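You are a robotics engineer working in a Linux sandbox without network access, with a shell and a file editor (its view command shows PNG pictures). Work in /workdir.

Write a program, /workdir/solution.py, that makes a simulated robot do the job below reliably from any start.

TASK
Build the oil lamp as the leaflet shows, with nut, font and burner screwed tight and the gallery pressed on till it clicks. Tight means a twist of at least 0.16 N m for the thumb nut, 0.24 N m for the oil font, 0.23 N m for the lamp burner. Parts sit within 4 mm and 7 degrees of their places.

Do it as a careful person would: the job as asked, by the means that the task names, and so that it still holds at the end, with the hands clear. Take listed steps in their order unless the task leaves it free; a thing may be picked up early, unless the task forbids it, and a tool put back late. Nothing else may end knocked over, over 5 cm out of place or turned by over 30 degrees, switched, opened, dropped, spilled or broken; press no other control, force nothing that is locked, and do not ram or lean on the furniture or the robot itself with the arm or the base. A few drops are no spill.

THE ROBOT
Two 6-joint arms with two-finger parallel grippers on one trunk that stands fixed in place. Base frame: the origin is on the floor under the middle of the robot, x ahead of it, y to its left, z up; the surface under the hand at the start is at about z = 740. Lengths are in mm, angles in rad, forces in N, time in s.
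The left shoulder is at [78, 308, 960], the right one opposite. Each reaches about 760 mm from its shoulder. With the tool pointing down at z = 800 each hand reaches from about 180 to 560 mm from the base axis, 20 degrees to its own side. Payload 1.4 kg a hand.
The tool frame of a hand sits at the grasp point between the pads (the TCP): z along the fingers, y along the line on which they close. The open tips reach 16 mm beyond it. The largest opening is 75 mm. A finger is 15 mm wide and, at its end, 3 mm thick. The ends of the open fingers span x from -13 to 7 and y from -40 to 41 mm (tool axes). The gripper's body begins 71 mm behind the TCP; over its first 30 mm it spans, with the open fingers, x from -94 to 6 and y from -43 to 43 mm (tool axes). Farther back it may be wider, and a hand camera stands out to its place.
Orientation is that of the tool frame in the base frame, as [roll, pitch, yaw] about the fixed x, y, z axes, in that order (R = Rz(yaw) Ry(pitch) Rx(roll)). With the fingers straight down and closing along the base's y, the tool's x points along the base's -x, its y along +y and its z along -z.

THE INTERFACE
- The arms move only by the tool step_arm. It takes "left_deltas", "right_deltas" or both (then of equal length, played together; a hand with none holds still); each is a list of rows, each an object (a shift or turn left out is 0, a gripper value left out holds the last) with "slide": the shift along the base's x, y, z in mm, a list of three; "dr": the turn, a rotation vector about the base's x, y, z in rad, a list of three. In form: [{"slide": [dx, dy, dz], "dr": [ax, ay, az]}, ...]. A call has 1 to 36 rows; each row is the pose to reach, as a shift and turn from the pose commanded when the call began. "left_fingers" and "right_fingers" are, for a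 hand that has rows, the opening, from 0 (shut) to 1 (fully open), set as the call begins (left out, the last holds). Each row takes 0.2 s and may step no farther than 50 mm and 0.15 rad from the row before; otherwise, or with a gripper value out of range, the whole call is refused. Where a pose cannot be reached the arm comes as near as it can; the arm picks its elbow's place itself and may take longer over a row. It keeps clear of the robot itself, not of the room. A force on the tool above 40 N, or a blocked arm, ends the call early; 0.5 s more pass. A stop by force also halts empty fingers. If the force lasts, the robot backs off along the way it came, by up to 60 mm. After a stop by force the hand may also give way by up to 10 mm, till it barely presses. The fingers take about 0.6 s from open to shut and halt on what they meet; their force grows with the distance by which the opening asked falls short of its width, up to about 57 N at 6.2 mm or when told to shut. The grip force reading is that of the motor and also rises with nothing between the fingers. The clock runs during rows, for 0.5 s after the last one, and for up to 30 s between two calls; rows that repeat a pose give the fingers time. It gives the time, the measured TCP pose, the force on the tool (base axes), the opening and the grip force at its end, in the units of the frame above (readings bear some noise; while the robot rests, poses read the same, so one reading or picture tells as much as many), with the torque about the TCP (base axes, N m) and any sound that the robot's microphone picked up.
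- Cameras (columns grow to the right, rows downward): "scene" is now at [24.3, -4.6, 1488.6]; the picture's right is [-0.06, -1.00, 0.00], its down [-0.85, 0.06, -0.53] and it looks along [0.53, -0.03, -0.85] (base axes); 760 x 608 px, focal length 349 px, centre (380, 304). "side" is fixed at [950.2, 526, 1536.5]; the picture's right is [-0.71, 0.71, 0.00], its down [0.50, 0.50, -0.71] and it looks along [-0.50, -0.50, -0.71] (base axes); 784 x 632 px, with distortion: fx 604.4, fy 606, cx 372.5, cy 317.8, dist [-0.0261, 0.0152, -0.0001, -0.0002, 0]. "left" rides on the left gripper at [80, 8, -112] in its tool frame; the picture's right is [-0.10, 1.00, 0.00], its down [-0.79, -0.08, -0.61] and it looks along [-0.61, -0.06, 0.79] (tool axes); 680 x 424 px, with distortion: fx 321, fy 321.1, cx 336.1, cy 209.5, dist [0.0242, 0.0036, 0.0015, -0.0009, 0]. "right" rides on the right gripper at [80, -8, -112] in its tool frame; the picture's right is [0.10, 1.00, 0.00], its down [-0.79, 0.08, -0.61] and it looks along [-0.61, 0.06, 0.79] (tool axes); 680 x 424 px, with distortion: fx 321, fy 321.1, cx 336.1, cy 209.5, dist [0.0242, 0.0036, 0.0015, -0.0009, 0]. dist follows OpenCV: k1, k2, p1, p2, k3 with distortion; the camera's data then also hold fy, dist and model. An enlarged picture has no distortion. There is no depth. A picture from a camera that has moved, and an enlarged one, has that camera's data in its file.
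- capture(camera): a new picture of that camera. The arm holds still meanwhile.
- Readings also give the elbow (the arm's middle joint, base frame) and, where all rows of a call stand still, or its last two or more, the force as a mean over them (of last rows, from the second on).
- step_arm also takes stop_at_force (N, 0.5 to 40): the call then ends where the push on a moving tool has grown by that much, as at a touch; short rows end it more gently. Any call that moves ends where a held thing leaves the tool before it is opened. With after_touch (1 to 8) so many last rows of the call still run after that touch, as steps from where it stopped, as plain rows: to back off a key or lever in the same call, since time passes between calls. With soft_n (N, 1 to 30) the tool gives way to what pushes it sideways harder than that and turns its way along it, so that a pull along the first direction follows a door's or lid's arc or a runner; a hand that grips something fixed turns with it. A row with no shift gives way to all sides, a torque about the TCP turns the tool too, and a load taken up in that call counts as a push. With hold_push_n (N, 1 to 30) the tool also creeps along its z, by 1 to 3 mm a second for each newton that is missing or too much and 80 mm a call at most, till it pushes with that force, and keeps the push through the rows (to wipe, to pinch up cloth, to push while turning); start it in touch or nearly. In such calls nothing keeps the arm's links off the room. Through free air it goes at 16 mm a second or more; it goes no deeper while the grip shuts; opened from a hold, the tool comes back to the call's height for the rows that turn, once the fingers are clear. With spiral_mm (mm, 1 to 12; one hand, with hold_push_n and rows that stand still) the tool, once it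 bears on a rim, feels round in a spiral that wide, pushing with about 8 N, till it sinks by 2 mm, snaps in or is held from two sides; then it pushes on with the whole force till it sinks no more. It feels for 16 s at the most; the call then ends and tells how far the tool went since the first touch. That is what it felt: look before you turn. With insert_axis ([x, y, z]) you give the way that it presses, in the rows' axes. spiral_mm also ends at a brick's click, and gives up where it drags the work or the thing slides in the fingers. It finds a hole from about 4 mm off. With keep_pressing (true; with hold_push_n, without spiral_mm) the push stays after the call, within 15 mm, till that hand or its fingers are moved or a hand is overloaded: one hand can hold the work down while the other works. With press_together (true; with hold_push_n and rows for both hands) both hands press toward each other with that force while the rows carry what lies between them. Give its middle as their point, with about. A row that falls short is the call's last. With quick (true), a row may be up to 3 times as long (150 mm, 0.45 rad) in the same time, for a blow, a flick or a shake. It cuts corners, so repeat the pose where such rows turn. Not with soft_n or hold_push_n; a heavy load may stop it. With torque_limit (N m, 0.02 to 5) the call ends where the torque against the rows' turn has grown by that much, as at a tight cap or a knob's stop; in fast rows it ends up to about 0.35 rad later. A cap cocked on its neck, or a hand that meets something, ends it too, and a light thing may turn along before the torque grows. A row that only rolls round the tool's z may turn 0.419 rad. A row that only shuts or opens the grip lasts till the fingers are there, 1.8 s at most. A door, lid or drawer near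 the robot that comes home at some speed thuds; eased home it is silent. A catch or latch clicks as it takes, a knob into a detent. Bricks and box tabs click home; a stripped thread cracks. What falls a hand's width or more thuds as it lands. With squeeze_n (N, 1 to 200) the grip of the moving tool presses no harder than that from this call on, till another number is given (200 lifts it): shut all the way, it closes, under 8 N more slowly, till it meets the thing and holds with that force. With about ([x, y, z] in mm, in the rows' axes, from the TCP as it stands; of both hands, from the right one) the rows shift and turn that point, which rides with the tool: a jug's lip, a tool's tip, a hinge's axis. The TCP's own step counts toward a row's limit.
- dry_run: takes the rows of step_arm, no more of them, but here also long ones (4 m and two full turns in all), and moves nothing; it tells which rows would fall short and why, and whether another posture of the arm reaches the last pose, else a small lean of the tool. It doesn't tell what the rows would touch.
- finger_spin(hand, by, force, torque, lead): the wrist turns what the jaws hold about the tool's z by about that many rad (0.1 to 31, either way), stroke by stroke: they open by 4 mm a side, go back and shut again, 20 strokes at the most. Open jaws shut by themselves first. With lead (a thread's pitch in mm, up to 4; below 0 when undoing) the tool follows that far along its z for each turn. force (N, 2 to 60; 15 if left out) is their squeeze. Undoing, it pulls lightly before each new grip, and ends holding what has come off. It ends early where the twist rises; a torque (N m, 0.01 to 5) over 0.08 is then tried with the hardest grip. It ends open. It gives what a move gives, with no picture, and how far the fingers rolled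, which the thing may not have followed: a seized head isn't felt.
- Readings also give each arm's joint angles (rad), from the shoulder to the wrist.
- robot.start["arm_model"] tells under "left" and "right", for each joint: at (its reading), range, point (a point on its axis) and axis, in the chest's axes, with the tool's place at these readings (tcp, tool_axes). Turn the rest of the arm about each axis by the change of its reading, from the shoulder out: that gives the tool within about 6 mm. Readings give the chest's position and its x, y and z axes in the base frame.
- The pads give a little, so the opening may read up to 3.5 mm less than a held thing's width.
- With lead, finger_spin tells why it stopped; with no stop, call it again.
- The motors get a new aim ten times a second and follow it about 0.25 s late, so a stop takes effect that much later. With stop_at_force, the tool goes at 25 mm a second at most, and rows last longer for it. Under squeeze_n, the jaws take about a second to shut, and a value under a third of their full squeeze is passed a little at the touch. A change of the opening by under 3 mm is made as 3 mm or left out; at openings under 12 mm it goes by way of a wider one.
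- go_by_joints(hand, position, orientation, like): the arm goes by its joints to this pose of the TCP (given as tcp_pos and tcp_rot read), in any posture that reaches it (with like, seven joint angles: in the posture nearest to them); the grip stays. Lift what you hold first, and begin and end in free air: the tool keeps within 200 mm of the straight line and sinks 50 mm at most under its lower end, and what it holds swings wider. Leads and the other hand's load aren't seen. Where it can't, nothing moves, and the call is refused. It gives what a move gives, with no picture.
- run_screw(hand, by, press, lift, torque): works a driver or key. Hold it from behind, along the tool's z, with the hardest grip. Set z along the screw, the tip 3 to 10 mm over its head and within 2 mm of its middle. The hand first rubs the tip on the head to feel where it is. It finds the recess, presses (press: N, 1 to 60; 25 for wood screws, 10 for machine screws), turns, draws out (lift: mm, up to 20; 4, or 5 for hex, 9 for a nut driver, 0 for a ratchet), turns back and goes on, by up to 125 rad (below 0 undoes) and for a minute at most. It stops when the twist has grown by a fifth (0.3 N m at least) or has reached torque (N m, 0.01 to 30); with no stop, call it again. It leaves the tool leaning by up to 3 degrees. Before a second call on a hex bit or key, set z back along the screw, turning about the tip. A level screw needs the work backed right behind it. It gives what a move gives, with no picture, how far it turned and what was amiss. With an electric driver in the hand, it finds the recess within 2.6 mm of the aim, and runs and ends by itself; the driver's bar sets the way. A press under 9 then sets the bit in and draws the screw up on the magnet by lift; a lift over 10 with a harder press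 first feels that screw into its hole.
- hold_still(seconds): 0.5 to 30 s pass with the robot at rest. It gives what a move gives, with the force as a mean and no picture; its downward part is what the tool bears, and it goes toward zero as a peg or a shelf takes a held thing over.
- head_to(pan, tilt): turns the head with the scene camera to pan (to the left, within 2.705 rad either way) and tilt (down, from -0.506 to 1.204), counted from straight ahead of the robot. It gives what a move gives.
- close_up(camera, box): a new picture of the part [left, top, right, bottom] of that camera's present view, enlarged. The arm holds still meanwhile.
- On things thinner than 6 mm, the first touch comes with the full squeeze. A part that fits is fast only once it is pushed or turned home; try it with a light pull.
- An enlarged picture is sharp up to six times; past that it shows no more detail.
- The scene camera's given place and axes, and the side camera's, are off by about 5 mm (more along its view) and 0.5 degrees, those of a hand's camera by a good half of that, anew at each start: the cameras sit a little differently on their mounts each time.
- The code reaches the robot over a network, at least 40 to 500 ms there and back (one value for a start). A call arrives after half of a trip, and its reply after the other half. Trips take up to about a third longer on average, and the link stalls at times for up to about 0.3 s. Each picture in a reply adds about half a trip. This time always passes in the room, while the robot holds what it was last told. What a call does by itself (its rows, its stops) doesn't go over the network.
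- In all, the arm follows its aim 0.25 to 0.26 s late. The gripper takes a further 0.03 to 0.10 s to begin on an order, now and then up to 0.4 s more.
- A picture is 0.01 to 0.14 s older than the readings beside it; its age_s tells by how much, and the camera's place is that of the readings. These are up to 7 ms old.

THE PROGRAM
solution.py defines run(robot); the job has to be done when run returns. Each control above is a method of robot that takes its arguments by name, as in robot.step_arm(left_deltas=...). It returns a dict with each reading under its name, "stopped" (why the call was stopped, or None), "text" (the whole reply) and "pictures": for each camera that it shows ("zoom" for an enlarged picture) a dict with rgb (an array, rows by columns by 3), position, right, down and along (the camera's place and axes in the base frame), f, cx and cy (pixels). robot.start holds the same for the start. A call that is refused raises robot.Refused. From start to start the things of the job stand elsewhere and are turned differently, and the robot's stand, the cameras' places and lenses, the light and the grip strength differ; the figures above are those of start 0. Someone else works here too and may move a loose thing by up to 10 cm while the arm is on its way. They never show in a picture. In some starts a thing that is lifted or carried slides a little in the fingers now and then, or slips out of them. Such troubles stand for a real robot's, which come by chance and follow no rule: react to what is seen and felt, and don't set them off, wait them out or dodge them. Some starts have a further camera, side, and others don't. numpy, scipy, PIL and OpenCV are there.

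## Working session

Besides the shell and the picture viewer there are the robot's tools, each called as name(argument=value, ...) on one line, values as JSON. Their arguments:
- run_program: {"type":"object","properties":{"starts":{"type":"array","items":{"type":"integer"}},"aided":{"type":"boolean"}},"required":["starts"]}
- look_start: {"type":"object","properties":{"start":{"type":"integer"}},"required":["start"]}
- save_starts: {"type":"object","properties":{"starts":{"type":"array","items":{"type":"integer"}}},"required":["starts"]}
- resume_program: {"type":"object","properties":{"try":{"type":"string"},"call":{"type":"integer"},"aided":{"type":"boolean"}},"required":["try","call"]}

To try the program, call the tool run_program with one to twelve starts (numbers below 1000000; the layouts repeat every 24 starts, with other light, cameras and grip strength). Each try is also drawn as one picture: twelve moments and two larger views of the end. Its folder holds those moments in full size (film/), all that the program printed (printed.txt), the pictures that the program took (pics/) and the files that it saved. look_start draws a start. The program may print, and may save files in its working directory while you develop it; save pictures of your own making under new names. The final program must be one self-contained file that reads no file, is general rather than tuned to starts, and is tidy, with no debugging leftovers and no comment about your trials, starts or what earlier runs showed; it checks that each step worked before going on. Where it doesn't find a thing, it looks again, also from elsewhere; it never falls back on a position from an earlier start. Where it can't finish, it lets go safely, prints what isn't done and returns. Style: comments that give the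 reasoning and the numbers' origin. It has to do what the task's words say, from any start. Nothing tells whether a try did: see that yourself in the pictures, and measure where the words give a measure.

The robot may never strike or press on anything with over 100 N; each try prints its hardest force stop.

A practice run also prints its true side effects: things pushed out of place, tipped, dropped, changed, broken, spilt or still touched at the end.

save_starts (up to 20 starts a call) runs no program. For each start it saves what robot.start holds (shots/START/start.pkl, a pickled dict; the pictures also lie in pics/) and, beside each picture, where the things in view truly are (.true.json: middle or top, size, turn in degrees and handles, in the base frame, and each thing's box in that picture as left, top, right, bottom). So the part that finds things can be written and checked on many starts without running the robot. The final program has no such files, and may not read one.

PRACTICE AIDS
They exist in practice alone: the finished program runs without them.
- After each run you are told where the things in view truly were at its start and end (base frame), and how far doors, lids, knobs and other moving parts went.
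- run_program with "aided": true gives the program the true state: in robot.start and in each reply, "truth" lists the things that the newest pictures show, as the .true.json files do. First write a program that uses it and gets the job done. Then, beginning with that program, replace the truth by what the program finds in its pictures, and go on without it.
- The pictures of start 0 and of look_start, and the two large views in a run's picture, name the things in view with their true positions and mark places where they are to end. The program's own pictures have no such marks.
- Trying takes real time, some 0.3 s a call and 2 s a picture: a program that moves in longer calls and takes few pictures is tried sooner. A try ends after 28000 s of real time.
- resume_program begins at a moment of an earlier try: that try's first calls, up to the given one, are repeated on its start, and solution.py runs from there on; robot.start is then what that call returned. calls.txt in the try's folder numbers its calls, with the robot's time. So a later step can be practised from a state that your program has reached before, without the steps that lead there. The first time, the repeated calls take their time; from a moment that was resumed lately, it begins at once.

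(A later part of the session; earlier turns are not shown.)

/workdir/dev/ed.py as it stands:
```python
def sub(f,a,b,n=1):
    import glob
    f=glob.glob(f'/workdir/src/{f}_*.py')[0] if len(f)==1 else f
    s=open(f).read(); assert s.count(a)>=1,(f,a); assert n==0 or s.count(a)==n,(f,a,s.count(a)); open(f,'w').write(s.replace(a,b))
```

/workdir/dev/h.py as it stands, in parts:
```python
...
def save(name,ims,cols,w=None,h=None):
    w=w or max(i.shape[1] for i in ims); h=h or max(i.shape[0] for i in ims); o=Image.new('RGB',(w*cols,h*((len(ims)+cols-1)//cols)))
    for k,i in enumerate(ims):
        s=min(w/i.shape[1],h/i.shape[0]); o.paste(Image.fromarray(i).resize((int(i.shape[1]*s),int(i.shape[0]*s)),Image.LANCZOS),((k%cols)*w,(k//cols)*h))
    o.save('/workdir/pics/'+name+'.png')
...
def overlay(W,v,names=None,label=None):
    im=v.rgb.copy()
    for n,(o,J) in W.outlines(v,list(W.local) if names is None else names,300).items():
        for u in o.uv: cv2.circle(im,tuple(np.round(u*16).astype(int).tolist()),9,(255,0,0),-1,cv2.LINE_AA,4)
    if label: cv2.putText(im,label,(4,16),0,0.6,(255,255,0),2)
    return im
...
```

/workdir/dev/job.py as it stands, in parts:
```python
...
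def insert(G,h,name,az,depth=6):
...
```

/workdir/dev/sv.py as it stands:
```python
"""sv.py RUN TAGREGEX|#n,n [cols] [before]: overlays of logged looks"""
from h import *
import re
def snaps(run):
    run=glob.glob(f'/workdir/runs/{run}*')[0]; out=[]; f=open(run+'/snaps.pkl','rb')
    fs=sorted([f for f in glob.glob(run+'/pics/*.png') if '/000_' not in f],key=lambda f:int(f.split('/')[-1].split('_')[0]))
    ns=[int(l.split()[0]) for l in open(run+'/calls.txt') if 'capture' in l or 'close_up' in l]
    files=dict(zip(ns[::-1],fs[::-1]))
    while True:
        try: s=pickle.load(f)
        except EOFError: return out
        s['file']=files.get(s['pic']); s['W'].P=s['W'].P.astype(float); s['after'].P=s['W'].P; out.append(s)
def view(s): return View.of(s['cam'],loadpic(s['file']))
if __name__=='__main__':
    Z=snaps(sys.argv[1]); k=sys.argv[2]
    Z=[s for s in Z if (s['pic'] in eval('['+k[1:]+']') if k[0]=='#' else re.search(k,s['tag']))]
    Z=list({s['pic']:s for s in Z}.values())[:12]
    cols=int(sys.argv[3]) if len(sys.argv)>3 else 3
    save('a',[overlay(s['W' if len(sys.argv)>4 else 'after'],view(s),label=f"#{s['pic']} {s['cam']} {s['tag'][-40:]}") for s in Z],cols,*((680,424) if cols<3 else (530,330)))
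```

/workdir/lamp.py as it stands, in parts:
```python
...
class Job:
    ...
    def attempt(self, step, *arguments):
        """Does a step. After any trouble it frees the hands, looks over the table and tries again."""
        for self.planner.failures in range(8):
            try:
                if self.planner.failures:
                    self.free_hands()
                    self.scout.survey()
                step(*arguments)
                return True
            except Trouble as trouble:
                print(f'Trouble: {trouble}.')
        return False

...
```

```bash
cd /workdir; for s in 0 5 7; do echo == $s; grep -E "TURN|turn/follow|!!!!" runs/028_start$s/log.txt | sed -E 's#add/(screw|put_on)/turn/follow/send/call##; s/stops so far: [0-9]+//; s/; the commanded.*//; s/the torque grew by the amount asked/TQ/; s/\((left|right) hand\)//; s/Trouble: //; s/stopped in//' | cut -c1-150 | awk '/ mv /{printf "%s ", $0; next} {print}' | sed -E 's/ +/ /g' | cut -c1-200 | tail -n $([ $s = 7 ] && echo 62 || echo 28); done; grep -l -i twist runs/*/printed.txt | tail -3; python3 - <<'E'
import sys; sys.path.insert(0,'dev')
from sv import *
print(snaps('028_start7')[-1]['truth']['nut'])
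E
```

```text
== 0
 507 667 mv l 31 F [ 1.5 -1.7 1. ] Mz -0.04 w 26.2 57.1 row 6 : TQ 508 668 TURN nut 0.17 True 0.45 z 150.6 yaw 112 true [888.0, 900.0] -103.0 base [389.0, 13.0, 824.0] -91.0 0
 518 684 mv l 28 F [-2.7 1.8 2.2] Mz 0.09 w 25.8 57.3 518 684 TURN nut 0.24 False 1.34 z 150.3 yaw 35 true [888.0, 900.0] 178.0 base [389.0, 13.0, 824.0] -91.0 0
 527 696 mv l 28 F [-1.5 0.9 -0.7] Mz -0.04 w 26.0 56.9 row 8 : TQ 528 697 TURN nut 0.18 True 0.25 z 150.4 yaw 21 true [888.0, 900.0] 164.0 base [389.0, 13.0, 824.0] -91.0 0
 535 705 !!!! the nut jams short of its seat. @ add/screw
 558 742 mv l 31 F [-1. 1.9 -0.3] Mz -0.04 w 26.8 55.9 row 29 : TQ 559 742 TURN nut 0.17 True 3.55 z 149.1 yaw 178 true [887.0, 899.0] -40.0 base [389.0, 13.0, 824.0] -91.0 0
 569 764 mv l 28 F [ 6.8 -3.7 4.6] Mz 0.08 w 26.0 57.0 569 764 TURN nut 0.24 False 1.34 z 149.1 yaw 101 true [887.0, 899.0] -114.0 base [389.0, 13.0, 824.0] -91.0 0
 579 782 mv l 28 F [-9.9 7.8 0.7] Mz 0.09 w 26.0 57.1 579 782 TURN nut 0.18 False 1.35 z 148.9 yaw 24 true [887.0, 899.0] 171.0 base [389.0, 13.0, 824.0] -91.0 0
 589 802 mv l 31 F [-0.4 0.3 -0.6] Mz -0.03 w 26.2 57.1 row 31 : TQ 590 803 TURN nut 0.17 True 3.89 z 148.2 yaw 161 true [886.0, 898.0] -50.0 base [389.0, 13.0, 824.0] -91.0 0
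 600 818 mv l 28 F [-0.6 0.6 -0.4] Mz -0.04 w 26.8 56.7 row 6 : TQ 601 819 TURN nut 0.24 True 0.14 z 148.3 yaw 153 true [886.0, 898.0] -57.0 base [389.0, 13.0, 824.0] -91.0 0
 609 827 !!!! the nut jams short of its seat. @ add/screw
 631 863 mv l 29 F [-1.2 1.4 3.7] Mz 0.06 w 26.8 56.7 631 863 TURN nut 0.17 False 3.63 z 147.0 yaw -55 true [885.0, 897.0] 95.0 base [389.0, 13.0, 824.0] -91.0 0
 644 888 mv l 30 F [-0.2 1.1 0.9] Mz -0.1 w 26.4 56.8 row 25 : TQ 645 889 TURN nut 0.17 True 3.02 z 146.7 yaw 132 true [885.0, 897.0] -77.0 base [389.0, 13.0, 824.0] -91.0 0
 659 910 mv l 28 F [ 0.6 -0.2 -0.3] Mz -0.06 w 25.8 56.9 row 13 : TQ 660 911 TURN nut 0.24 True 0.52 z 146.8 yaw 103 true [885.0, 897.0] -107.0 base [389.0, 13.0, 824.0] -91.0 0
 667 920 !!!! the nut jams short of its seat. @ add/screw
 694 955 mv r 31 F [1.5 1.6 1.2] Mz -0.11 w 27.0 57.1 row 6 : TQ 695 956 TURN nut 0.17 True 0.42 z 146.4 yaw 79 true [885.0, 897.0] -130.0 base [389.0, 13.0, 824.0] -91.0 0
 704 972 mv r 28 F [-2.7 -2.9 1.9] Mz 0.06 w 25.8 57.3 704 972 TURN nut 0.24 False 1.34 z 146.4 yaw 3 true [884.0, 896.0] 154.0 base [389.0, 13.0, 824.0] -91.0 0
 712 990 mv r 28 F [-2.4 -1.8 1.8] Mz 0.06 w 25.8 56.7 712 990 TURN nut 0.18 False 1.34 z 146.1 yaw -74 true [884.0, 896.0] 80.0 base [389.0, 13.0, 824.0] -91.0 0
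 720 1006 mv r 31 F [5.7 4.5 7. ] Mz 0.09 w 26.0 57.4 720 1006 TURN nut 0.17 False 3.90 z 145.5 yaw 63 true [883.0, 895.0] -141.0 base [389.0, 13.0, 824.0] -91.0 0
 729 1028 mv r 31 F [10.2 6.6 5.6] Mz 0.65 w 26.0 57.1 729 1028 TURN nut 0.17 False 3.82 z 144.6 yaw -156 true [883.0, 895.0] 15.0 base [387.0, 11.0, 824.0] -120.0 0
 735 1038 !!!! the base is no longer where it was. @ add/screw/check
 754 1069 mv l 31 F [-2. -0.4 3.7] Mz 0.8 w 26.0 57.0 754 1069 TURN nut 0.17 False 3.82 z 144.6 yaw -44 true [883.0, 895.0] -107.0 base [384.0, 7.0, 824.0] 119.0 0
 760 1079 !!!! the base is no longer where it was. @ add/screw/check
 778 1103 mv l 31 F [ 2.3 -1.9 1.1] Mz -0.02 w 26.0 56.7 row 5 : TQ 779 1104 TURN nut 0.17 True 0.36 z 144.5 yaw -97 true [883.0, 895.0] -127.0 base [386.0, 8.0, 824.0] 115.0 0
 788 1118 mv l 28 F [ 4.4 -4.3 4.4] Mz 0.57 w 26.8 57.1 788 1118 TURN nut 0.24 False 1.29 z 144.6 yaw -173 true [883.0, 895.0] -128.0 base [386.0, 8.0, 824.0] 115.0 0
 796 1134 mv l 28 F [ 1.6 -1.2 5. ] Mz 0.63 w 26.8 56.3 796 1134 TURN nut 0.18 False 1.28 z 144.6 yaw 113 true [883.0, 895.0] -129.0 base [386.0, 8.0, 824.0] 115.0 0
 804 1151 mv l 31 F [ 3. -2.5 3.7] Mz 0.77 w 26.0 56.5 804 1151 TURN nut 0.17 False 3.80 z 144.2 yaw -105 true [883.0, 895.0] 38.0 base [388.0, 13.0, 824.0] -77.0 0
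 813 1166 mv l 31 F [ 3. -1.8 0.7] Mz 0.07 w 26.0 57.2 row 6 : TQ 814 1167 TURN nut 0.17 True 0.40 z 144.7 yaw -128 true [883.0, 895.0] 17.0 base [394.0, 15.0, 824.0] -98.0 0
 820 1172 !!!! the base is no longer where it was. @ add/screw/check
== 5
 184 271 !!!! the burner is no longer where it was. @ add/check
 245 338 !!!! the brass ring is not where it should be. @ add/fetch/take/pick/check
 296 388 !!!! the spreader is no longer where it was. @ add/check
 412 519 mv l 12 F [-3.6 2.6 0.9] Mz 0.01 w 26.9 56.3 412 519 TURN nut 0.17 False 1.43 z 149.7 yaw -172 true [890.0, 902.0] 145.0 base [323.0, 42.0, 824.0] 101.0 0
 425 540 mv l 31 F [-4.8 2.8 -0.2] Mz 0.06 w 25.8 56.2 row 5 : TQ 426 541 TURN nut 0.17 True 0.33 z 152.1 yaw 168 true [890.0, 902.0] 126.0 base [323.0, 42.0, 824.0] 101.0 0
 435 557 mv l 28 F [-2.3 1.9 3.2] Mz 0.05 w 26.9 56.0 435 557 TURN nut 0.24 False 1.34 z 152.1 yaw 91 true [890.0, 902.0] 50.0 base [323.0, 42.0, 824.0] 101.0 0
 446 571 mv l 28 F [ 1. -1.2 -0.5] Mz -0.06 w 26.7 56.2 row 9 : TQ 447 572 TURN nut 0.18 True 0.34 z 152.2 yaw 72 true [890.0, 902.0] 31.0 base [323.0, 42.0, 824.0] 101.0 0
 454 580 !!!! the nut jams short of its seat. @ add/screw
 476 615 mv l 31 F [ 2.8 -3.1 5.3] Mz 0.08 w 25.7 56.1 476 615 TURN nut 0.17 False 3.89 z 150.9 yaw -151 true [889.0, 901.0] 172.0 base [323.0, 42.0, 824.0] 101.0 0
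 485 636 mv l 31 F [ 3.1 -2. 5.3] Mz 0.05 w 25.8 56.1 485 636 TURN nut 0.17 False 3.89 z 150.4 yaw -14 true [888.0, 900.0] -45.0 base [323.0, 42.0, 824.0] 101.0 0
 496 658 mv l 31 F [-0.6 0.4 3.5] Mz 0.08 w 26.2 56.1 496 658 TURN nut 0.17 False 3.89 z 149.7 yaw 123 true [887.0, 899.0] 95.0 base [323.0, 42.0, 824.0] 101.0 0
 505 680 mv l 31 F [ 4. -4.5 5.2] Mz 0.08 w 26.5 55.8 505 680 TURN nut 0.17 False 3.89 z 149.2 yaw -100 true [887.0, 899.0] -127.0 base [323.0, 42.0, 824.0] 101.0 0
 514 703 mv l 31 F [-3.3 3.8 0.9] Mz 0.12 w 26.9 56.4 514 703 TURN nut 0.17 False 3.90 z 148.4 yaw 37 true [886.0, 898.0] 10.0 base [323.0, 42.0, 824.0] 101.0 0
 523 723 mv l 31 F [-0.6 0.4 -1. ] Mz 0.01 w 26.4 55.8 row 28 : TQ 524 724 TURN nut 0.17 True 3.41 z 147.7 yaw -159 true [885.0, 897.0] 173.0 base [323.0, 42.0, 824.0] 101.0 0
 533 745 mv l 28 F [0. 0.9 3.1] Mz 0.1 w 25.7 55.5 533 745 TURN nut 0.24 False 1.34 z 147.5 yaw 124 true [885.0, 897.0] 102.0 base [323.0, 42.0, 824.0] 101.0 0
 542 761 mv l 28 F [-0.3 -0.7 -0.3] Mz -0.02 w 25.8 55.5 row 26 : TQ 543 762 TURN nut 0.18 True 1.17 z 147.3 yaw 57 true [885.0, 897.0] 39.0 base [323.0, 42.0, 824.0] 101.0 0
 550 770 !!!! the nut jams short of its seat. @ add/screw
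 573 804 mv l 31 F [ 2.3 -3.1 5.2] Mz 0.09 w 25.8 56.1 573 804 TURN nut 0.17 False 3.89 z 146.2 yaw -166 true [884.0, 896.0] 174.0 base [323.0, 42.0, 824.0] 101.0 0
 582 825 mv l 31 F [ 1.4 -0.8 3.4] Mz 0.05 w 25.7 56.0 582 825 TURN nut 0.17 False 3.89 z 145.4 yaw -28 true [883.0, 895.0] -44.0 base [323.0, 42.0, 824.0] 101.0 0
 591 845 mv l 31 F [-0.5 0.6 -0.9] Mz 0.0 w 0.0 43.0 row 31 : the held thing left the tool 592 846 !!!! the left arm stopped: row 31 : the held thing left the tool
 615 874 mv r 31 F [ 0. -0.1 -0.2] Mz 0.04 w 0.0 43.6 row 10 : the held thing left the tool 616 875 !!!! the right arm stopped: row 10 : the held thing left the tool
 639 902 mv l 31 F [ 0.3 -0.5 -1.1] Mz -0.08 w 0.0 42.8 row 18 : the held thing left the tool 640 903 !!!! the left arm stopped: row 18 : the held thing left the tool
 659 926 mv l 31 F [-0.5 -0.6 0.5] Mz -0.01 w 0.0 43.2 row 15 : the held thing left the tool 660 926 !!!! the left arm stopped: row 15 : the held thing left the tool
 679 945 mv l 31 F [ 0.6 -0.6 0.7] Mz 0.07 w 25.8 55.9 row 5 : TQ 680 946 TURN nut 0.17 True 0.18 z 145.0 yaw -39 true [883.0, 895.0] 173.0 base [322.0, 42.0, 824.0] 100.0 0
 690 960 mv l 28 F [ 1.9 -0.8 3.5] Mz 0.33 w 25.2 56.0 690 960 TURN nut 0.24 False 1.31 z 144.8 yaw -114 true [883.0, 895.0] 172.0 base [322.0, 42.0, 824.0] 100.0 0
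 701 977 mv l 28 F [-0.1 1.2 0.1] Mz -0.01 w 0.0 43.1 row 27 : the held thing left the tool 702 978 !!!! the left arm stopped: row 27 : the held thing left the tool
 722 1002 mv r 31 F [ 0.1 0.6 -0.7] Mz 0.02 w 0.0 42.4 row 13 : the held thing left the tool 723 1002 !!!! the right arm stopped: row 13 : the held thing left the tool
== 7
 355 576 !!!! the bead does not sit right. @ add
 476 751 mv l 12 F [ 3.4 -1.5 1.5] Mz -0.05 w 26.3 55.4 row 12 : TQ 477 752 TURN nut 0.17 True 1.38 z 149.7 yaw -124 true [890.0, 902.0] 27.0 base [387.0, 7.0, 824.0] -113.0 0
 489 783 mv l 31 F [ 2.2 -2.3 4.5] Mz 0.11 w 26.3 56.9 489 783 TURN nut 0.17 False 3.89 z 151.0 yaw 13 true [889.0, 901.0] 166.0 base [387.0, 7.0, 824.0] -113.0 0
 498 802 mv l 31 F [ 3.9 -3.1 1. ] Mz -0.11 w 26.6 56.9 row 8 : TQ 499 803 TURN nut 0.17 True 0.64 z 150.9 yaw -24 true [889.0, 901.0] 130.0 base [387.0, 7.0, 824.0] -113.0 0
 508 816 mv l 28 F [ 1.8 -2. 1.4] Mz -0.06 w 26.6 56.9 row 11 : TQ 509 817 TURN nut 0.24 True 0.40 z 151.0 yaw -47 true [889.0, 901.0] 107.0 base [387.0, 7.0, 824.0] -113.0 0
 516 827 !!!! the nut jams short of its seat. @ add/screw
 543 872 mv r 31 F [1.4 3.1 2.3] Mz -0.09 w 27.0 56.6 row 5 : TQ 544 873 TURN nut 0.17 True 0.33 z 150.8 yaw -66 true [889.0, 901.0] 88.0 base [387.0, 7.0, 824.0] -113.0 0
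 553 890 mv r 28 F [-0.6 -1.3 2.5] Mz 0.07 w 25.9 56.7 553 890 TURN nut 0.24 False 1.34 z 150.8 yaw -143 true [889.0, 901.0] 10.0 base [387.0, 7.0, 824.0] -113.0 0
 568 916 mv r 28 F [-2.1 -2.1 1.8] Mz 0.09 w 25.9 57.1 568 916 TURN nut 0.18 False 1.34 z 150.5 yaw 140 true [888.0, 900.0] -65.0 base [387.0, 7.0, 824.0] -113.0 0
 583 942 mv r 31 F [-0.2 -1. 3.2] Mz 0.11 w 25.9 57.2 583 942 TURN nut 0.17 False 3.89 z 150.0 yaw -83 true [888.0, 900.0] 78.0 base [387.0, 7.0, 824.0] -113.0 0
 592 964 mv r 31 F [2.2 2.4 5. ] Mz 0.07 w 26.3 57.6 592 964 TURN nut 0.17 False 3.89 z 149.0 yaw 54 true [887.0, 899.0] -143.0 base [387.0, 7.0, 824.0] -113.0 0
 607 988 mv r 31 F [0.7 1.9 1.6] Mz -0.05 w 26.6 56.6 row 6 : TQ 608 990 TURN nut 0.17 True 0.39 z 149.0 yaw 32 true [887.0, 899.0] -165.0 base [387.0, 7.0, 824.0] -113.0 0
 617 1007 mv r 28 F [-2.5 -2.1 1.9] Mz 0.06 w 25.9 56.4 617 1007 TURN nut 0.24 False 1.34 z 148.8 yaw -45 true [887.0, 899.0] 118.0 base [387.0, 7.0, 824.0] -113.0 0
 632 1028 mv r 28 F [ 0.7 -0.1 -0.1] Mz -0.03 w 25.9 56.9 row 8 : TQ 633 1030 TURN nut 0.18 True 0.28 z 148.9 yaw -61 true [887.0, 899.0] 104.0 base [387.0, 7.0, 824.0] -113.0 0
 640 1039 !!!! the nut jams short of its seat. @ add/screw
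 667 1090 mv r 31 F [-7.4 -4.5 -1.1] Mz -0.1 w 26.8 57.5 row 26 : TQ 668 1092 TURN nut 0.17 True 3.09 z 147.9 yaw 122 true [886.0, 898.0] -73.0 base [387.0, 7.0, 824.0] -113.0 0
 682 1114 mv r 28 F [1.2 1.1 0.3] Mz -0.07 w 26.8 56.8 row 6 : TQ 683 1115 TURN nut 0.24 True 0.18 z 148.0 yaw 112 true [886.0, 898.0] -84.0 base [387.0, 7.0, 824.0] -113.0 0
 690 1124 !!!! the nut jams short of its seat. @ add/screw
 714 1165 mv l 31 F [ 1.1 -1.4 1.3] Mz -0.06 w 26.6 56.9 row 4 : TQ 715 1166 TURN nut 0.17 True 0.26 z 147.6 yaw 97 true [886.0, 898.0] -98.0 base [387.0, 7.0, 824.0] -113.0 0
 724 1184 mv l 28 F [-4.6 4.2 2.4] Mz 0.07 w 26.5 57.1 724 1184 TURN nut 0.24 False 1.34 z 147.5 yaw 20 true [886.0, 898.0] -176.0 base [387.0, 7.0, 824.0] -113.0 0
 737 1209 mv l 28 F [-2.3 3.3 1.4] Mz 0.08 w 25.9 56.1 737 1209 TURN nut 0.18 False 1.34 z 147.2 yaw -56 true [885.0, 897.0] 105.0 base [387.0, 7.0, 824.0] -113.0 0
 750 1233 mv l 31 F [ 2.5 -1.4 3.8] Mz 0.09 w 25.7 57.1 750 1233 TURN nut 0.17 False 3.89 z 146.4 yaw 80 true [885.0, 897.0] -116.0 base [387.0, 7.0, 824.0] -113.0 0
 759 1260 mv l 31 F [ 0.1 -1.2 -0.4] Mz -0.03 w 25.9 57.2 row 31 : TQ 760 1261 TURN nut 0.17 True 3.82 z 145.7 yaw -139 true [884.0, 896.0] 31.0 base [387.0, 7.0, 824.0] -113.0 0
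 774 1290 mv l 28 F [-0.7 0.6 3.4] Mz 0.09 w 25.9 56.9 774 1290 TURN nut 0.24 False 1.34 z 145.8 yaw 144 true [884.0, 896.0] -42.0 base [387.0, 7.0, 824.0] -113.0 0
 787 1311 mv l 28 F [ 1.8 -0.9 1.4] Mz -0.12 w 25.9 57.1 row 16 : TQ 788 1312 TURN nut 0.18 True 0.65 z 145.6 yaw 107 true [883.0, 895.0] -76.0 base [387.0, 7.0, 824.0] -113.0 0
 830 1376 mv l 10 F [ 2.2 -0.6 2. ] Mz -0.06 w 26.5 56.8 row 6 : TQ 831 1377 TURN font 0.17 True 0.48 z 159.9 yaw -40 true [900.0, 972.0] 52.0 base [387.0, 7.0, 824.0] -113.0 0
 844 1400 mv l 19 F [-4.5 5.1 -0.1] Mz -0.06 w 26.3 57.1 row 5 : TQ 845 1401 TURN font 0.17 True 0.30 z 161.8 yaw -57 true [900.0, 972.0] 35.0 base [387.0, 7.0, 824.0] -113.0 0
 855 1421 mv l 28 F [ 1.7 -0.8 5.2] Mz 0.12 w 26.3 56.8 855 1421 TURN font 0.32 False 1.34 z 161.6 yaw -133 true [900.0, 972.0] -41.0 base [387.0, 7.0, 824.0] -113.0 0
 863 1434 mv l 28 F [-5.3 5.4 1.4] Mz -0.08 w 26.1 57.0 row 7 : TQ 864 1435 TURN font 0.26 True 0.20 z 161.7 yaw -145 true [900.0, 972.0] -53.0 base [387.0, 7.0, 824.0] -113.0 0
 871 1445 !!!! the font jams short of its seat. @ add/screw
 897 1486 mv r 19 F [-2.3 -2.3 -0.1] Mz -0.02 w 26.5 57.3 row 2 : TQ 898 1487 TURN font 0.17 True 0.01 z 161.4 yaw -145 true [900.0, 972.0] -53.0 base [387.0, 7.0, 824.0] -113.0 0
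 910 1507 mv r 28 F [5.4 5.6 7.5] Mz 0.14 w 26.5 57.3 910 1507 TURN font 0.32 False 1.34 z 161.5 yaw 138 true [899.0, 971.0] -130.0 base [387.0, 7.0, 824.0] -113.0 0
 921 1528 mv r 28 F [-2.3 -2.5 2.7] Mz 0.11 w 26.3 57.2 921 1528 TURN font 0.26 False 1.34 z 161.1 yaw 61 true [899.0, 971.0] 153.0 base [387.0, 7.0, 824.0] -113.0 0
 930 1544 mv r 19 F [-0.1 0.3 0.2] Mz -0.08 w 25.9 57.0 row 13 : TQ 931 1545 TURN font 0.17 True 1.28 z 160.9 yaw -12 true [899.0, 971.0] 79.0 base [387.0, 7.0, 824.0] -113.0 0
 942 1562 mv r 28 F [-3.7 -2.6 -0.5] Mz 0.01 w 25.9 57.4 row 5 : TQ 943 1563 TURN font 0.32 True 0.13 z 160.9 yaw -19 true [899.0, 971.0] 72.0 base [387.0, 7.0, 824.0] -113.0 0
 950 1570 !!!! the font jams short of its seat. @ add/screw
 974 1608 mv l 19 F [-3. 2.8 -0.9] Mz -0.03 w 26.3 57.1 row 3 : TQ 975 1609 TURN font 0.17 True 0.00 z 160.9 yaw -20 true [899.0, 971.0] 71.0 base [387.0, 7.0, 824.0] -113.0 0
 984 1628 mv l 28 F [0.5 0. 4.2] Mz 0.06 w 26.3 57.1 984 1628 TURN font 0.32 False 1.34 z 160.5 yaw -97 true [899.0, 971.0] -5.0 base [387.0, 7.0, 824.0] -113.0 0
 998 1652 mv l 28 F [-6.5 4.2 -0.2] Mz 0.14 w 25.9 56.7 998 1652 TURN font 0.26 False 1.34 z 160.3 yaw -173 true [898.0, 970.0] -82.0 base [387.0, 7.0, 824.0] -113.0 0
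1008 1667 mv l 19 F [-3.5 3.4 0.2] Mz -0.05 w 25.9 56.7 row 3 : TQ 1009 1668 TURN font 0.17 True 0.02 z 160.3 yaw -174 true [898.0, 970.0] -83.0 base [387.0, 7.0, 824.0] -113.0 0
1019 1686 mv l 28 F [-4.6 4. 0.7] Mz 0.11 w 25.9 57.7 1019 1686 TURN font 0.32 False 1.34 z 160.2 yaw 110 true [898.0, 970.0] -160.0 base [387.0, 7.0, 824.0] -113.0 0
1029 1706 mv l 28 F [-1. 0.6 4.4] Mz 0.09 w 26.1 57.3 1029 1706 TURN font 0.26 False 1.34 z 159.7 yaw 33 true [898.0, 970.0] 124.0 base [387.0, 7.0, 824.0] -113.0 0
1041 1723 mv l 19 F [-4.6 4.6 -0.4] Mz -0.12 w 26.5 57.3 row 4 : TQ 1042 1724 TURN font 0.17 True 0.10 z 159.7 yaw 27 true [898.0, 970.0] 118.0 base [387.0, 7.0, 824.0] -113.0 0
1051 1742 mv l 28 F [ 0.5 -1. 4.6] Mz 0.14 w 26.5 57.4 1051 1742 TURN font 0.32 False 1.34 z 159.5 yaw -50 true [897.0, 970.0] 41.0 base [387.0, 7.0, 824.0] -113.0 0
1060 1758 mv l 28 F [-0.7 1.8 -0.8] Mz -0.06 w 26.5 56.8 row 9 : TQ 1061 1759 TURN font 0.26 True 0.33 z 159.3 yaw -69 true [897.0, 969.0] 23.0 base [387.0, 7.0, 824.0] -113.0 0
1068 1768 !!!! the font jams short of its seat. @ add/screw
1089 1802 mv l 21 F [-3.1 4.5 -0.7] Mz -0.06 w 26.3 56.7 row 5 : TQ 1090 1803 TURN font 0.17 True 0.24 z 159.2 yaw -83 true [897.0, 969.0] 9.0 base [387.0, 7.0, 824.0] -113.0 0
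1100 1816 mv l 28 F [-1.3 0.5 0. ] Mz -0.01 w 26.5 56.7 row 5 : TQ 1101 1817 TURN font 0.32 True 0.14 z 159.3 yaw -91 true [897.0, 969.0] 1.0 base [387.0, 7.0, 824.0] -113.0 0
1108 1826 !!!! the font jams short of its seat. @ add/screw
1134 1867 mv r 18 F [-7.8 -6.3 -1. ] Mz -0.11 w 25.9 57.0 row 4 : TQ 1135 1868 TURN font 0.17 True 0.06 z 159.3 yaw -93 true [897.0, 969.0] -2.0 base [388.0, 7.0, 824.0] -113.0 0
1143 1884 mv r 28 F [6.8 4.4 7.4] Mz 0.16 w 25.9 57.4 1143 1884 TURN font 0.32 False 1.34 z 158.9 yaw -170 true [897.0, 969.0] -79.0 base [388.0, 7.0, 824.0] -113.0 0
1152 1898 mv r 28 F [-1.1 -0.1 -1.1] Mz -0.06 w 26.1 56.6 row 5 : TQ 1153 1899 TURN font 0.26 True 0.12 z 159.0 yaw -177 true [897.0, 969.0] -86.0 base [388.0, 7.0, 824.0] -113.0 0
1160 1907 !!!! the font jams short of its seat. @ add/screw
1181 1946 mv r 21 F [-4. -6.2 0.2] Mz 0.06 w 26.5 57.3 1181 1946 TURN font 0.17 False 2.59 z 158.5 yaw 34 true [897.0, 969.0] 125.0 base [388.0, 7.0, 824.0] -113.0 0
1190 1966 mv r 21 F [-5.5 -6.8 0.8] Mz 0.77 w 26.3 57.3 1190 1966 TURN font 0.17 False 2.51 z 158.2 yaw -110 true [896.0, 968.0] 55.0 base [380.0, 15.0, 824.0] -137.0 0
1197 1974 !!!! the base is no longer where it was. @ add/screw/check
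1214 2006 mv l 21 F [-3.2 1. 4.2] Mz 0.88 w 26.5 56.9 1214 2006 TURN font 0.17 False 2.50 z 158.1 yaw 83 true [896.0, 968.0] 10.0 base [381.0, 17.0, 824.0] 177.0 0
1220 2016 !!!! the base is no longer where it was. @ add/screw/check
1235 2038 !!!! the base is no longer where it was. @ add/screw/check
runs/007_start5/printed.txt
{'name': 'thumb nut', 'centre': [381.0, 17.0, 889.0], 'size': [28.0, 27.0, 12.0], 'yaw': -147.0, 'tilt': 0, 'foot_top_z': [883.0, 895.0]}
```

```bash
cd /workdir
grep -h heard runs/028_*/log.txt | cut -c1-200 | head; f() { awk -v a=$2 -v b=$3 '$1>=a && $1<=b' runs/$1/log.txt | sed -E 's#/follow/send/call##; s/stops so far: [0-9]+//; s/ +/ /g' | cut -c1-230; }; f 028_start9 385 410; f 028_start9 232 257 
```

```text
 385 504 mv r 1 add/put_on/line_up/settle/glide F [-0.9 0.5 -1. ] Mz -0.04 w 37.3 26.7
 386 505 mv r 1 add/put_on/line_up/settle/glide F [ 1. 1.9 -0.1] Mz 0.01 w 37.3 26.4
 387 506 mv r 1 add/put_on/line_up/settle/glide F [-0.4 1.6 -0.9] Mz 0.02 w 37.3 26.0
 388 507 mv r 1 add/put_on/line_up/settle/glide F [-6.7 -6. -3.7] Mz 0.06 w 37.3 26.7
 389 508 mv r 1 add/put_on/line_up/settle/glide F [-4.2 -5. -2.8] Mz 0.04 w 37.3 26.1
 389 508 settled 6 [0.5 0.3 0.9] bias [-1.2 -5.4 -8.1 8.7 -0.1 -1.9]
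 390 509 mv r 4 add/put_on/glide F [3.4 4.1 2.3] Mz 0.03 w 37.3 26.2
 391 509 LOOK#391 left add/put_on/look_twice/look leafl:0.99 holde:0.87 crown:0.95 galle:0.89 burne:0.89 base:0.70 bead:0.54 | max move (0.8, 'bead') | bead [ 0.3 0.5 166.7] [ 0.8 -1.2]
 392 509 LOOK#392 right add/put_on/look_twice/look shade:0.92 font:0.88 chimn:0.75 wick:0.81 sprea:0.86 base:0.89 stem:0.95 brass:0.97 bead:0.73 | max move (0.3, 'bead') | bead [ 0.5 0.1 166.6] [ 0.9 -0.4]
 393 511 mv r 2 add/put_on/glide F [-6.1 -5.8 -4. ] Mz 0.06 w 37.3 26.6
 394 511 LOOK#394 left add/put_on/line_up/look_twice/look leafl:0.97 holde:0.88 crown:0.97 burne:0.83 base:0.57 bead:0.51 | max move (0.2, 'bead') | bead [ -2.4 0.6 171.4] [2. 1.7]
 395 511 LOOK#395 right add/put_on/line_up/look_twice/look shade:0.88 font:0.92 chimn:0.67 wick:0.91 sprea:0.81 base:0.89 brass:0.93 bead:0.83 | max move (0.2, 'bead') | bead [ -2.7 0.6 171.2] [1.5 0.8]
 396 513 mv r 1 add/put_on/line_up/settle/glide F [2.2 3.1 1.7] Mz -0.05 w 37.3 26.6
 397 514 mv r 1 add/put_on/line_up/settle/glide F [ 2.6 1.1 -0.9] Mz 0.03 w 37.3 26.1
 398 515 mv r 1 add/put_on/line_up/settle/glide F [ 0. -0.7 -1.5] Mz -0.03 w 37.3 26.2
 399 516 mv r 1 add/put_on/line_up/settle/glide F [ 0.3 0.4 -0.5] Mz 0.06 w 37.3 26.1
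 399 516 settled 4 [ 0.3 0.2 -0. ] bias [-1.7 -5.8 -4.7 -4.4 0.4 0.7]
 400 517 mv r 5 add/put_on/glide F [3.8 3.3 2.4] Mz -0.02 w 37.3 26.7
 401 517 LOOK#401 left add/put_on/look_twice/look leafl:0.99 holde:0.86 crown:0.95 galle:0.89 burne:0.85 base:0.72 bead:0.60 | max move (0.5, 'base') | bead [ 1.6 -0.6 164.6] [0.6 1.4]
 402 517 LOOK#402 right add/put_on/look_twice/look shade:0.91 font:0.88 chimn:0.71 wick:0.83 sprea:0.83 base:0.91 stem:0.95 brass:0.97 bead:0.76 | max move (0.5, 'stem') | bead [ 1.3 -0.9 164.4] [0.2 0.5]
 403 521 mv r 9 add/put_on/glide F [ 2.6 1.3 10.9] Mz 0.06 w 37.3 26.9
 404 525 mv r 18 add/put_on/glide F [-3.2 -2.6 12.1] Mz -0.04 w 37.4 26.1
 405 526 mv r 2 add/put_on/release F [ 0.4 0.2 -0.9] Mz 0.0 w 37.4 26.6
 406 528 mv r 3 add/put_on/release/fingers F [-0.5 -0.3 -1.1] Mz -0.01 w 54.4 0.0
 407 529 mv r 4 add/put_on/back_off/glide F [1.7 3. 0.1] Mz 0.01 w 54.4 0.0
 408 529 LOOK#408 left add/put_on/inspect leafl:0.99 holde:0.51 block:0.95 crown:0.91 cup:0.87 galle:0.90 burne:0.73 base:0.25 stem:0.82 brass:0.90 bead:0.18 | max move (0.6, 'stem')
 409 529 LOOK#409 right add/put_on/inspect/close_look/look shade:0.91 font:0.93 wick:0.91 sprea:0.87 base:0.64 stem:0.94 brass:0.98 bead:0.16 | max move (0.4, 'brass ring')
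 410 529 LOOK#410 left add/put_on/inspect/find_on_lamp/try_out bead:0.68 | max move (1.5, 'bead')
 410 529 SITS bead [ 1.7 0.2 36.1] [1.3 1.3] err [ 2.4 -2.6 2.1] tilt 1.9/0 base err [ 1.8 -4.5 0. ] tilt 0.0/0
 410 529 !!!! Trouble: the bead does not sit right. @ add
 232 318 mv r 20 add/put_on/travel/sweep F [-3.3 -3.6 -1.2] Mz -0.03 w 31.9 26.1
 233 318 LOOK#233 right add/put_on/check_hold shade:0.86 font:0.83 chimn:0.52 nut:0.79 stem:0.93 base:0.69 black:0.79 | max move (3.3, 'base') | black ring [ -2.2 -2.2 177.3] [ 1.4 -0.1]
 234 318 LOOK#234 left add/put_on/look_twice/look leafl:0.99 holde:0.85 crown:0.95 cup:0.93 galle:0.94 burne:0.88 base:0.73 black:0.79 | max move (0.4, 'black ring') | black ring [ -2.2 -2. 177.1] [ 1.4 -0. ]
 235 318 LOOK#235 right add/put_on/look_twice/look shade:0.85 font:0.82 chimn:0.57 wick:0.96 nut:0.79 stem:0.90 base:0.72 black:0.80 | max move (0.3, 'chimney') | black ring [ -2.4 -2.2 177.2] [ 1.5 -0.1]
 236 320 mv r 1 add/put_on/glide F [ 0. -0.5 2.2] Mz -0.04 w 31.9 26.5
 237 320 LOOK#237 left add/put_on/line_up/look_twice/look leafl:0.99 holde:0.84 block:0.91 crown:0.94 cup:0.94 galle:0.93 burne:0.89 base:0.83 black:0.83 | max move (0.2, 'holder') | black ring [ -1.3 -0.1 170.3] [0.7 0.1]
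 238 320 LOOK#238 right add/put_on/line_up/look_twice/look shade:0.85 font:0.81 chimn:0.49 wick:0.95 nut:0.76 stem:0.93 base:0.87 black:0.78 | max move (0.4, 'black ring') | black ring [ -1.6 -0.4 170. ] [0.7 0.1]
 239 322 mv r 1 add/put_on/line_up/settle/glide F [-2.4 -1.8 -0.1] Mz 0.02 w 31.9 26.2
 240 323 mv r 1 add/put_on/line_up/settle/glide F [-0.4 -0.4 -1. ] Mz 0.02 w 31.9 26.5
 241 324 mv r 1 add/put_on/line_up/settle/glide F [ 0.3 1.7 -1.1] Mz -0.02 w 31.9 26.2
 242 324 mv r 1 add/put_on/line_up/settle/glide F [-1.4 -0.1 -1.3] Mz 0.06 w 31.9 26.5
 243 325 mv r 1 add/put_on/line_up/settle/glide F [ 0.7 -0.1 -1.2] Mz 0.03 w 31.9 26.1
 244 326 mv r 1 add/put_on/line_up/settle/glide F [ 0.4 0.7 -1.3] Mz 0.01 w 31.9 25.7
 244 326 settled 6 [0.3 0.4 1.8] bias [ 0.1 -6.3 1.4 -4.5 -2. -0.7]
 245 328 mv r 4 add/put_on/glide F [-0.2 -0.2 1.1] Mz -0.01 w 31.9 26.1
 246 328 LOOK#246 left add/put_on/look_twice/look leafl:0.99 holde:0.80 block:0.95 crown:0.96 cup:0.80 galle:0.93 burne:0.86 base:0.93 black:0.80 | max move (0.8, 'black ring') | black ring [ 1.2 0.2 164.8] [-1.7 -0. ]
 247 328 LOOK#247 right add/put_on/look_twice/look shade:0.87 font:0.76 chimn:0.55 wick:0.93 nut:0.78 stem:0.94 base:0.98 black:0.73 | max move (0.7, 'black ring') | black ring [ 0.5 -0. 164.9] [-1.2 -0.2]
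 248 332 mv r 14 add/put_on/glide F [-5.3 -3.6 14.5] Mz -0.01 w 31.9 26.4
 249 340 mv r 36 add/put_on/glide F [-4.9 -5.1 11.2] Mz 0.0 w 31.9 26.2
 250 343 mv r 12 add/put_on/glide F [-4.3 -3.5 13.1] Mz 0.1 w 31.9 26.8
 251 344 mv r 3 add/put_on/release F [-0.9 -2. 0.7] Mz 0.03 w 31.9 26.6
 252 346 mv r 3 add/put_on/release/fingers F [1. 1.3 0.6] Mz 0.02 w 48.8 0.0
 253 347 mv r 4 add/put_on/back_off/glide F [ 2.3 2.8 -1.2] Mz -0.07 w 48.8 0.0
 254 347 LOOK#254 left add/put_on/inspect leafl:1.00 holde:0.85 block:0.95 crown:0.91 cup:0.90 galle:0.90 bead:0.85 burne:0.76 base:0.66 | max move (1.8, 'base')
 255 347 LOOK#255 right add/put_on/inspect/close_look/look shade:0.81 font:0.79 chimn:0.71 nut:0.76 base:0.76 | max move (0.5, 'base')
 256 347 LOOK#256 left add/put_on/inspect/find_on_lamp/try_out black:0.58 | max move (8.4, 'black ring')
 256 347 LOOK#256 left add/put_on/inspect/find_on_lamp/try_out black:0.51 | max move (3.2, 'black ring')
 256 347 LOOK#256 left add/put_on/inspect/find_on_lamp/try_out black:0.50 | max move (0.0, 'black ring')
 256 347 !!!! Trouble: the black ring is not on the lamp. @ add/put_on/inspect
 257 350 mv l 2 free_hands/release F [ 0. -0.4 -0.7] Mz 0.01 w 75.1 0.0
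```

```bash
cd /workdir; cat > dev/lg.sh <<'E'
#!/bin/bash
# lg.sh RUN from to : compact log
awk -v a=$2 -v b=$3 '$1>=a && $1<=b' /workdir/runs/$1/log.txt | sed -E 's#/follow/send/call##; s/stops so far: [0-9]+//; s/; the commanded pose is now the measured one//; s/ +/ /g' | cut -c1-${4:-200}
E
chmod +x dev/lg.sh; grep -E "LOOK#(147|148|199|200) " runs/028_start9/log.txt | cut -c1-250;  grep -E "LOOK#(183|184|244|245|295|296) " runs/028_start5/log.txt | cut -c1-250; python3 dev/sv.py 028_start9 '#147,148,199,200,254,255,256,409,410' 3
```

```text
 147   218 LOOK#147 left site_base/set_down/check/look leafl:0.84 holde:0.75 block:0.05 crown:0.68 cup:0.91 galle:0.77 bead:0.75 black:0.64 burne:0.67 base:0.86 | max move (5.2, 'base')
 148   218 LOOK#148 scene site_base/set_down/check/close_look/look leafl:1.00 block:0.15 crown:0.94 galle:0.77 bead:0.96 black:0.98 base:0.09 | max move (0.2, 'leaflet')
 199   279 LOOK#199 right add/fetch/take/pick/check/look leafl:0.97 holde:0.78 block:0.21 crown:0.94 black:0.97 | max move (1.2, 'black ring')
 200   279 LOOK#200 scene add/fetch/take/pick/check/close_look/look block:0.31 crown:0.96 galle:0.77 bead:0.99 black:0.95 base:0.71 | max move (1.0, 'black ring')
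 183   271 LOOK#183 scene add/check/look leafl:0.97 shade:0.94 holde:0.81 font:0.81 crown:0.93 stem:1.00 cup:0.96 chimn:0.53 sprea:0.84 burne:0.25 base:0.84 dome:0.76 black:0.72 | max move (0.1, 'stem')
 184   271 LOOK#184 scene add/check/close_look/look holde:0.87 sprea:0.77 burne:0.21 | max move (0.0, 'spreader')
 244   338 LOOK#244 left add/fetch/take/pick/check/look leafl:0.47 shade:0.86 font:0.69 brass:0.05 nut:0.87 bead:0.70 | max move (0.6, 'nut')
 245   338 LOOK#245 left add/fetch/take/pick/check/close_look/look brass:0.11 bead:0.79 | max move (0.1, 'bead')
 295   388 LOOK#295 scene add/check/look leafl:0.98 shade:0.93 holde:0.82 crown:0.95 cup:0.96 chimn:0.70 sprea:0.16 base:0.87 dome:0.79 stem:0.93 | max move (0.1, 'shade')
 296   388 LOOK#296 scene add/check/close_look/look holde:0.80 crown:0.97 sprea:0.20 base:0.97 | max move (0.3, 'base')
```

View /workdir/pics/a.png

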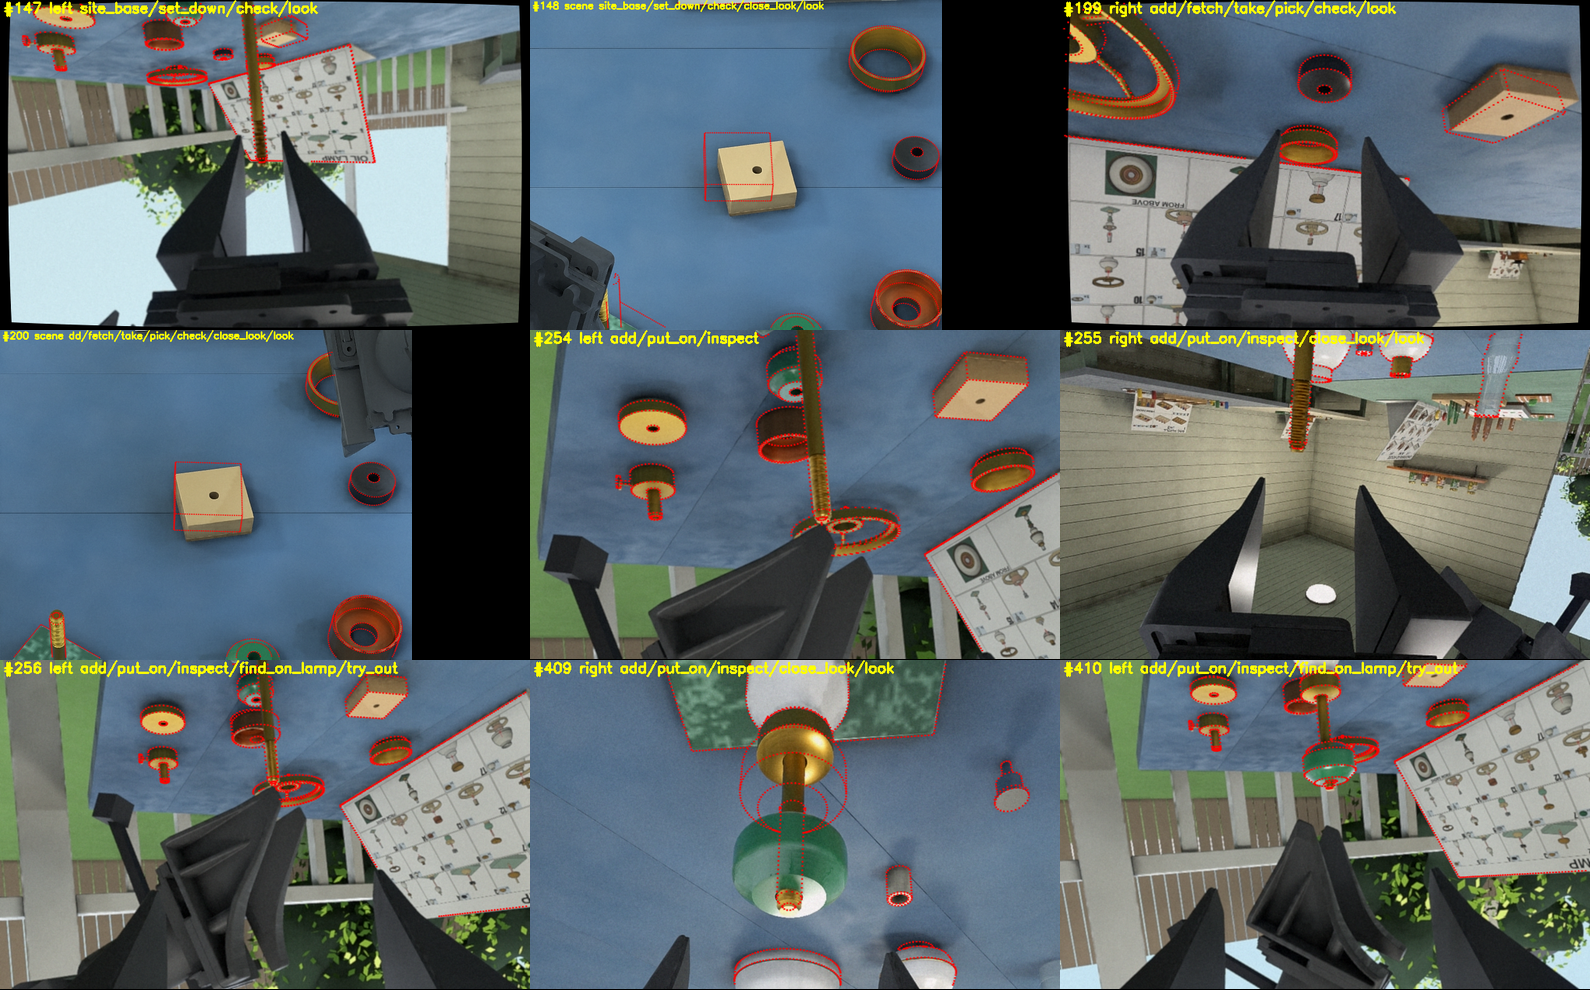

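```bash
cd /workdir; cat > /tmp/t.py <<'E'
import sys; sys.path.insert(0,'/workdir/dev')
from sv import *
Z={s['pic']:s for s in snaps('028_start5')}
ims=[overlay(Z[n]['after'],view(Z[n]),label=str(n)) for n in (184,245,296)]
Z=snaps('028_start0')
c=[s for s in Z if 'add/put_on' in s['tag'] and s['shares'].get('base',0)>.6]
for s in [c[1],c[2],c[8]]: ims.append(overlay(s['after'],view(s),label=str(s['pic'])))
save('a',ims,2,760,480)
E
python3 /tmp/t.py; dev/lg.sh 028_start5 60 100 | grep -E "PICK|HELD|LOOK" | grep burne | cut -c1-220
```

```text
 66 122 LOOK#66 right site_base/move_aside/set_down/check/look leafl:0.97 holde:0.82 crown:0.82 sprea:0.74 burne:0.72 | max move (0.8, 'leaflet')
 69 129 LOOK#69 left site_base/move_aside/fetch/take/pick/check/look leafl:0.95 holde:0.64 block:0.94 crown:0.82 base:0.63 cup:0.96 galle:0.63 black:0.90 bead:0.75 burne:0.46 | max move (0.5, 'gallery
 75 134 LOOK#75 left site_base/move_aside/fetch/check_hold holde:0.72 crown:0.83 cup:0.80 bead:0.82 burne:0.55 black:0.92 | max move (1.5, 'black ring')
```

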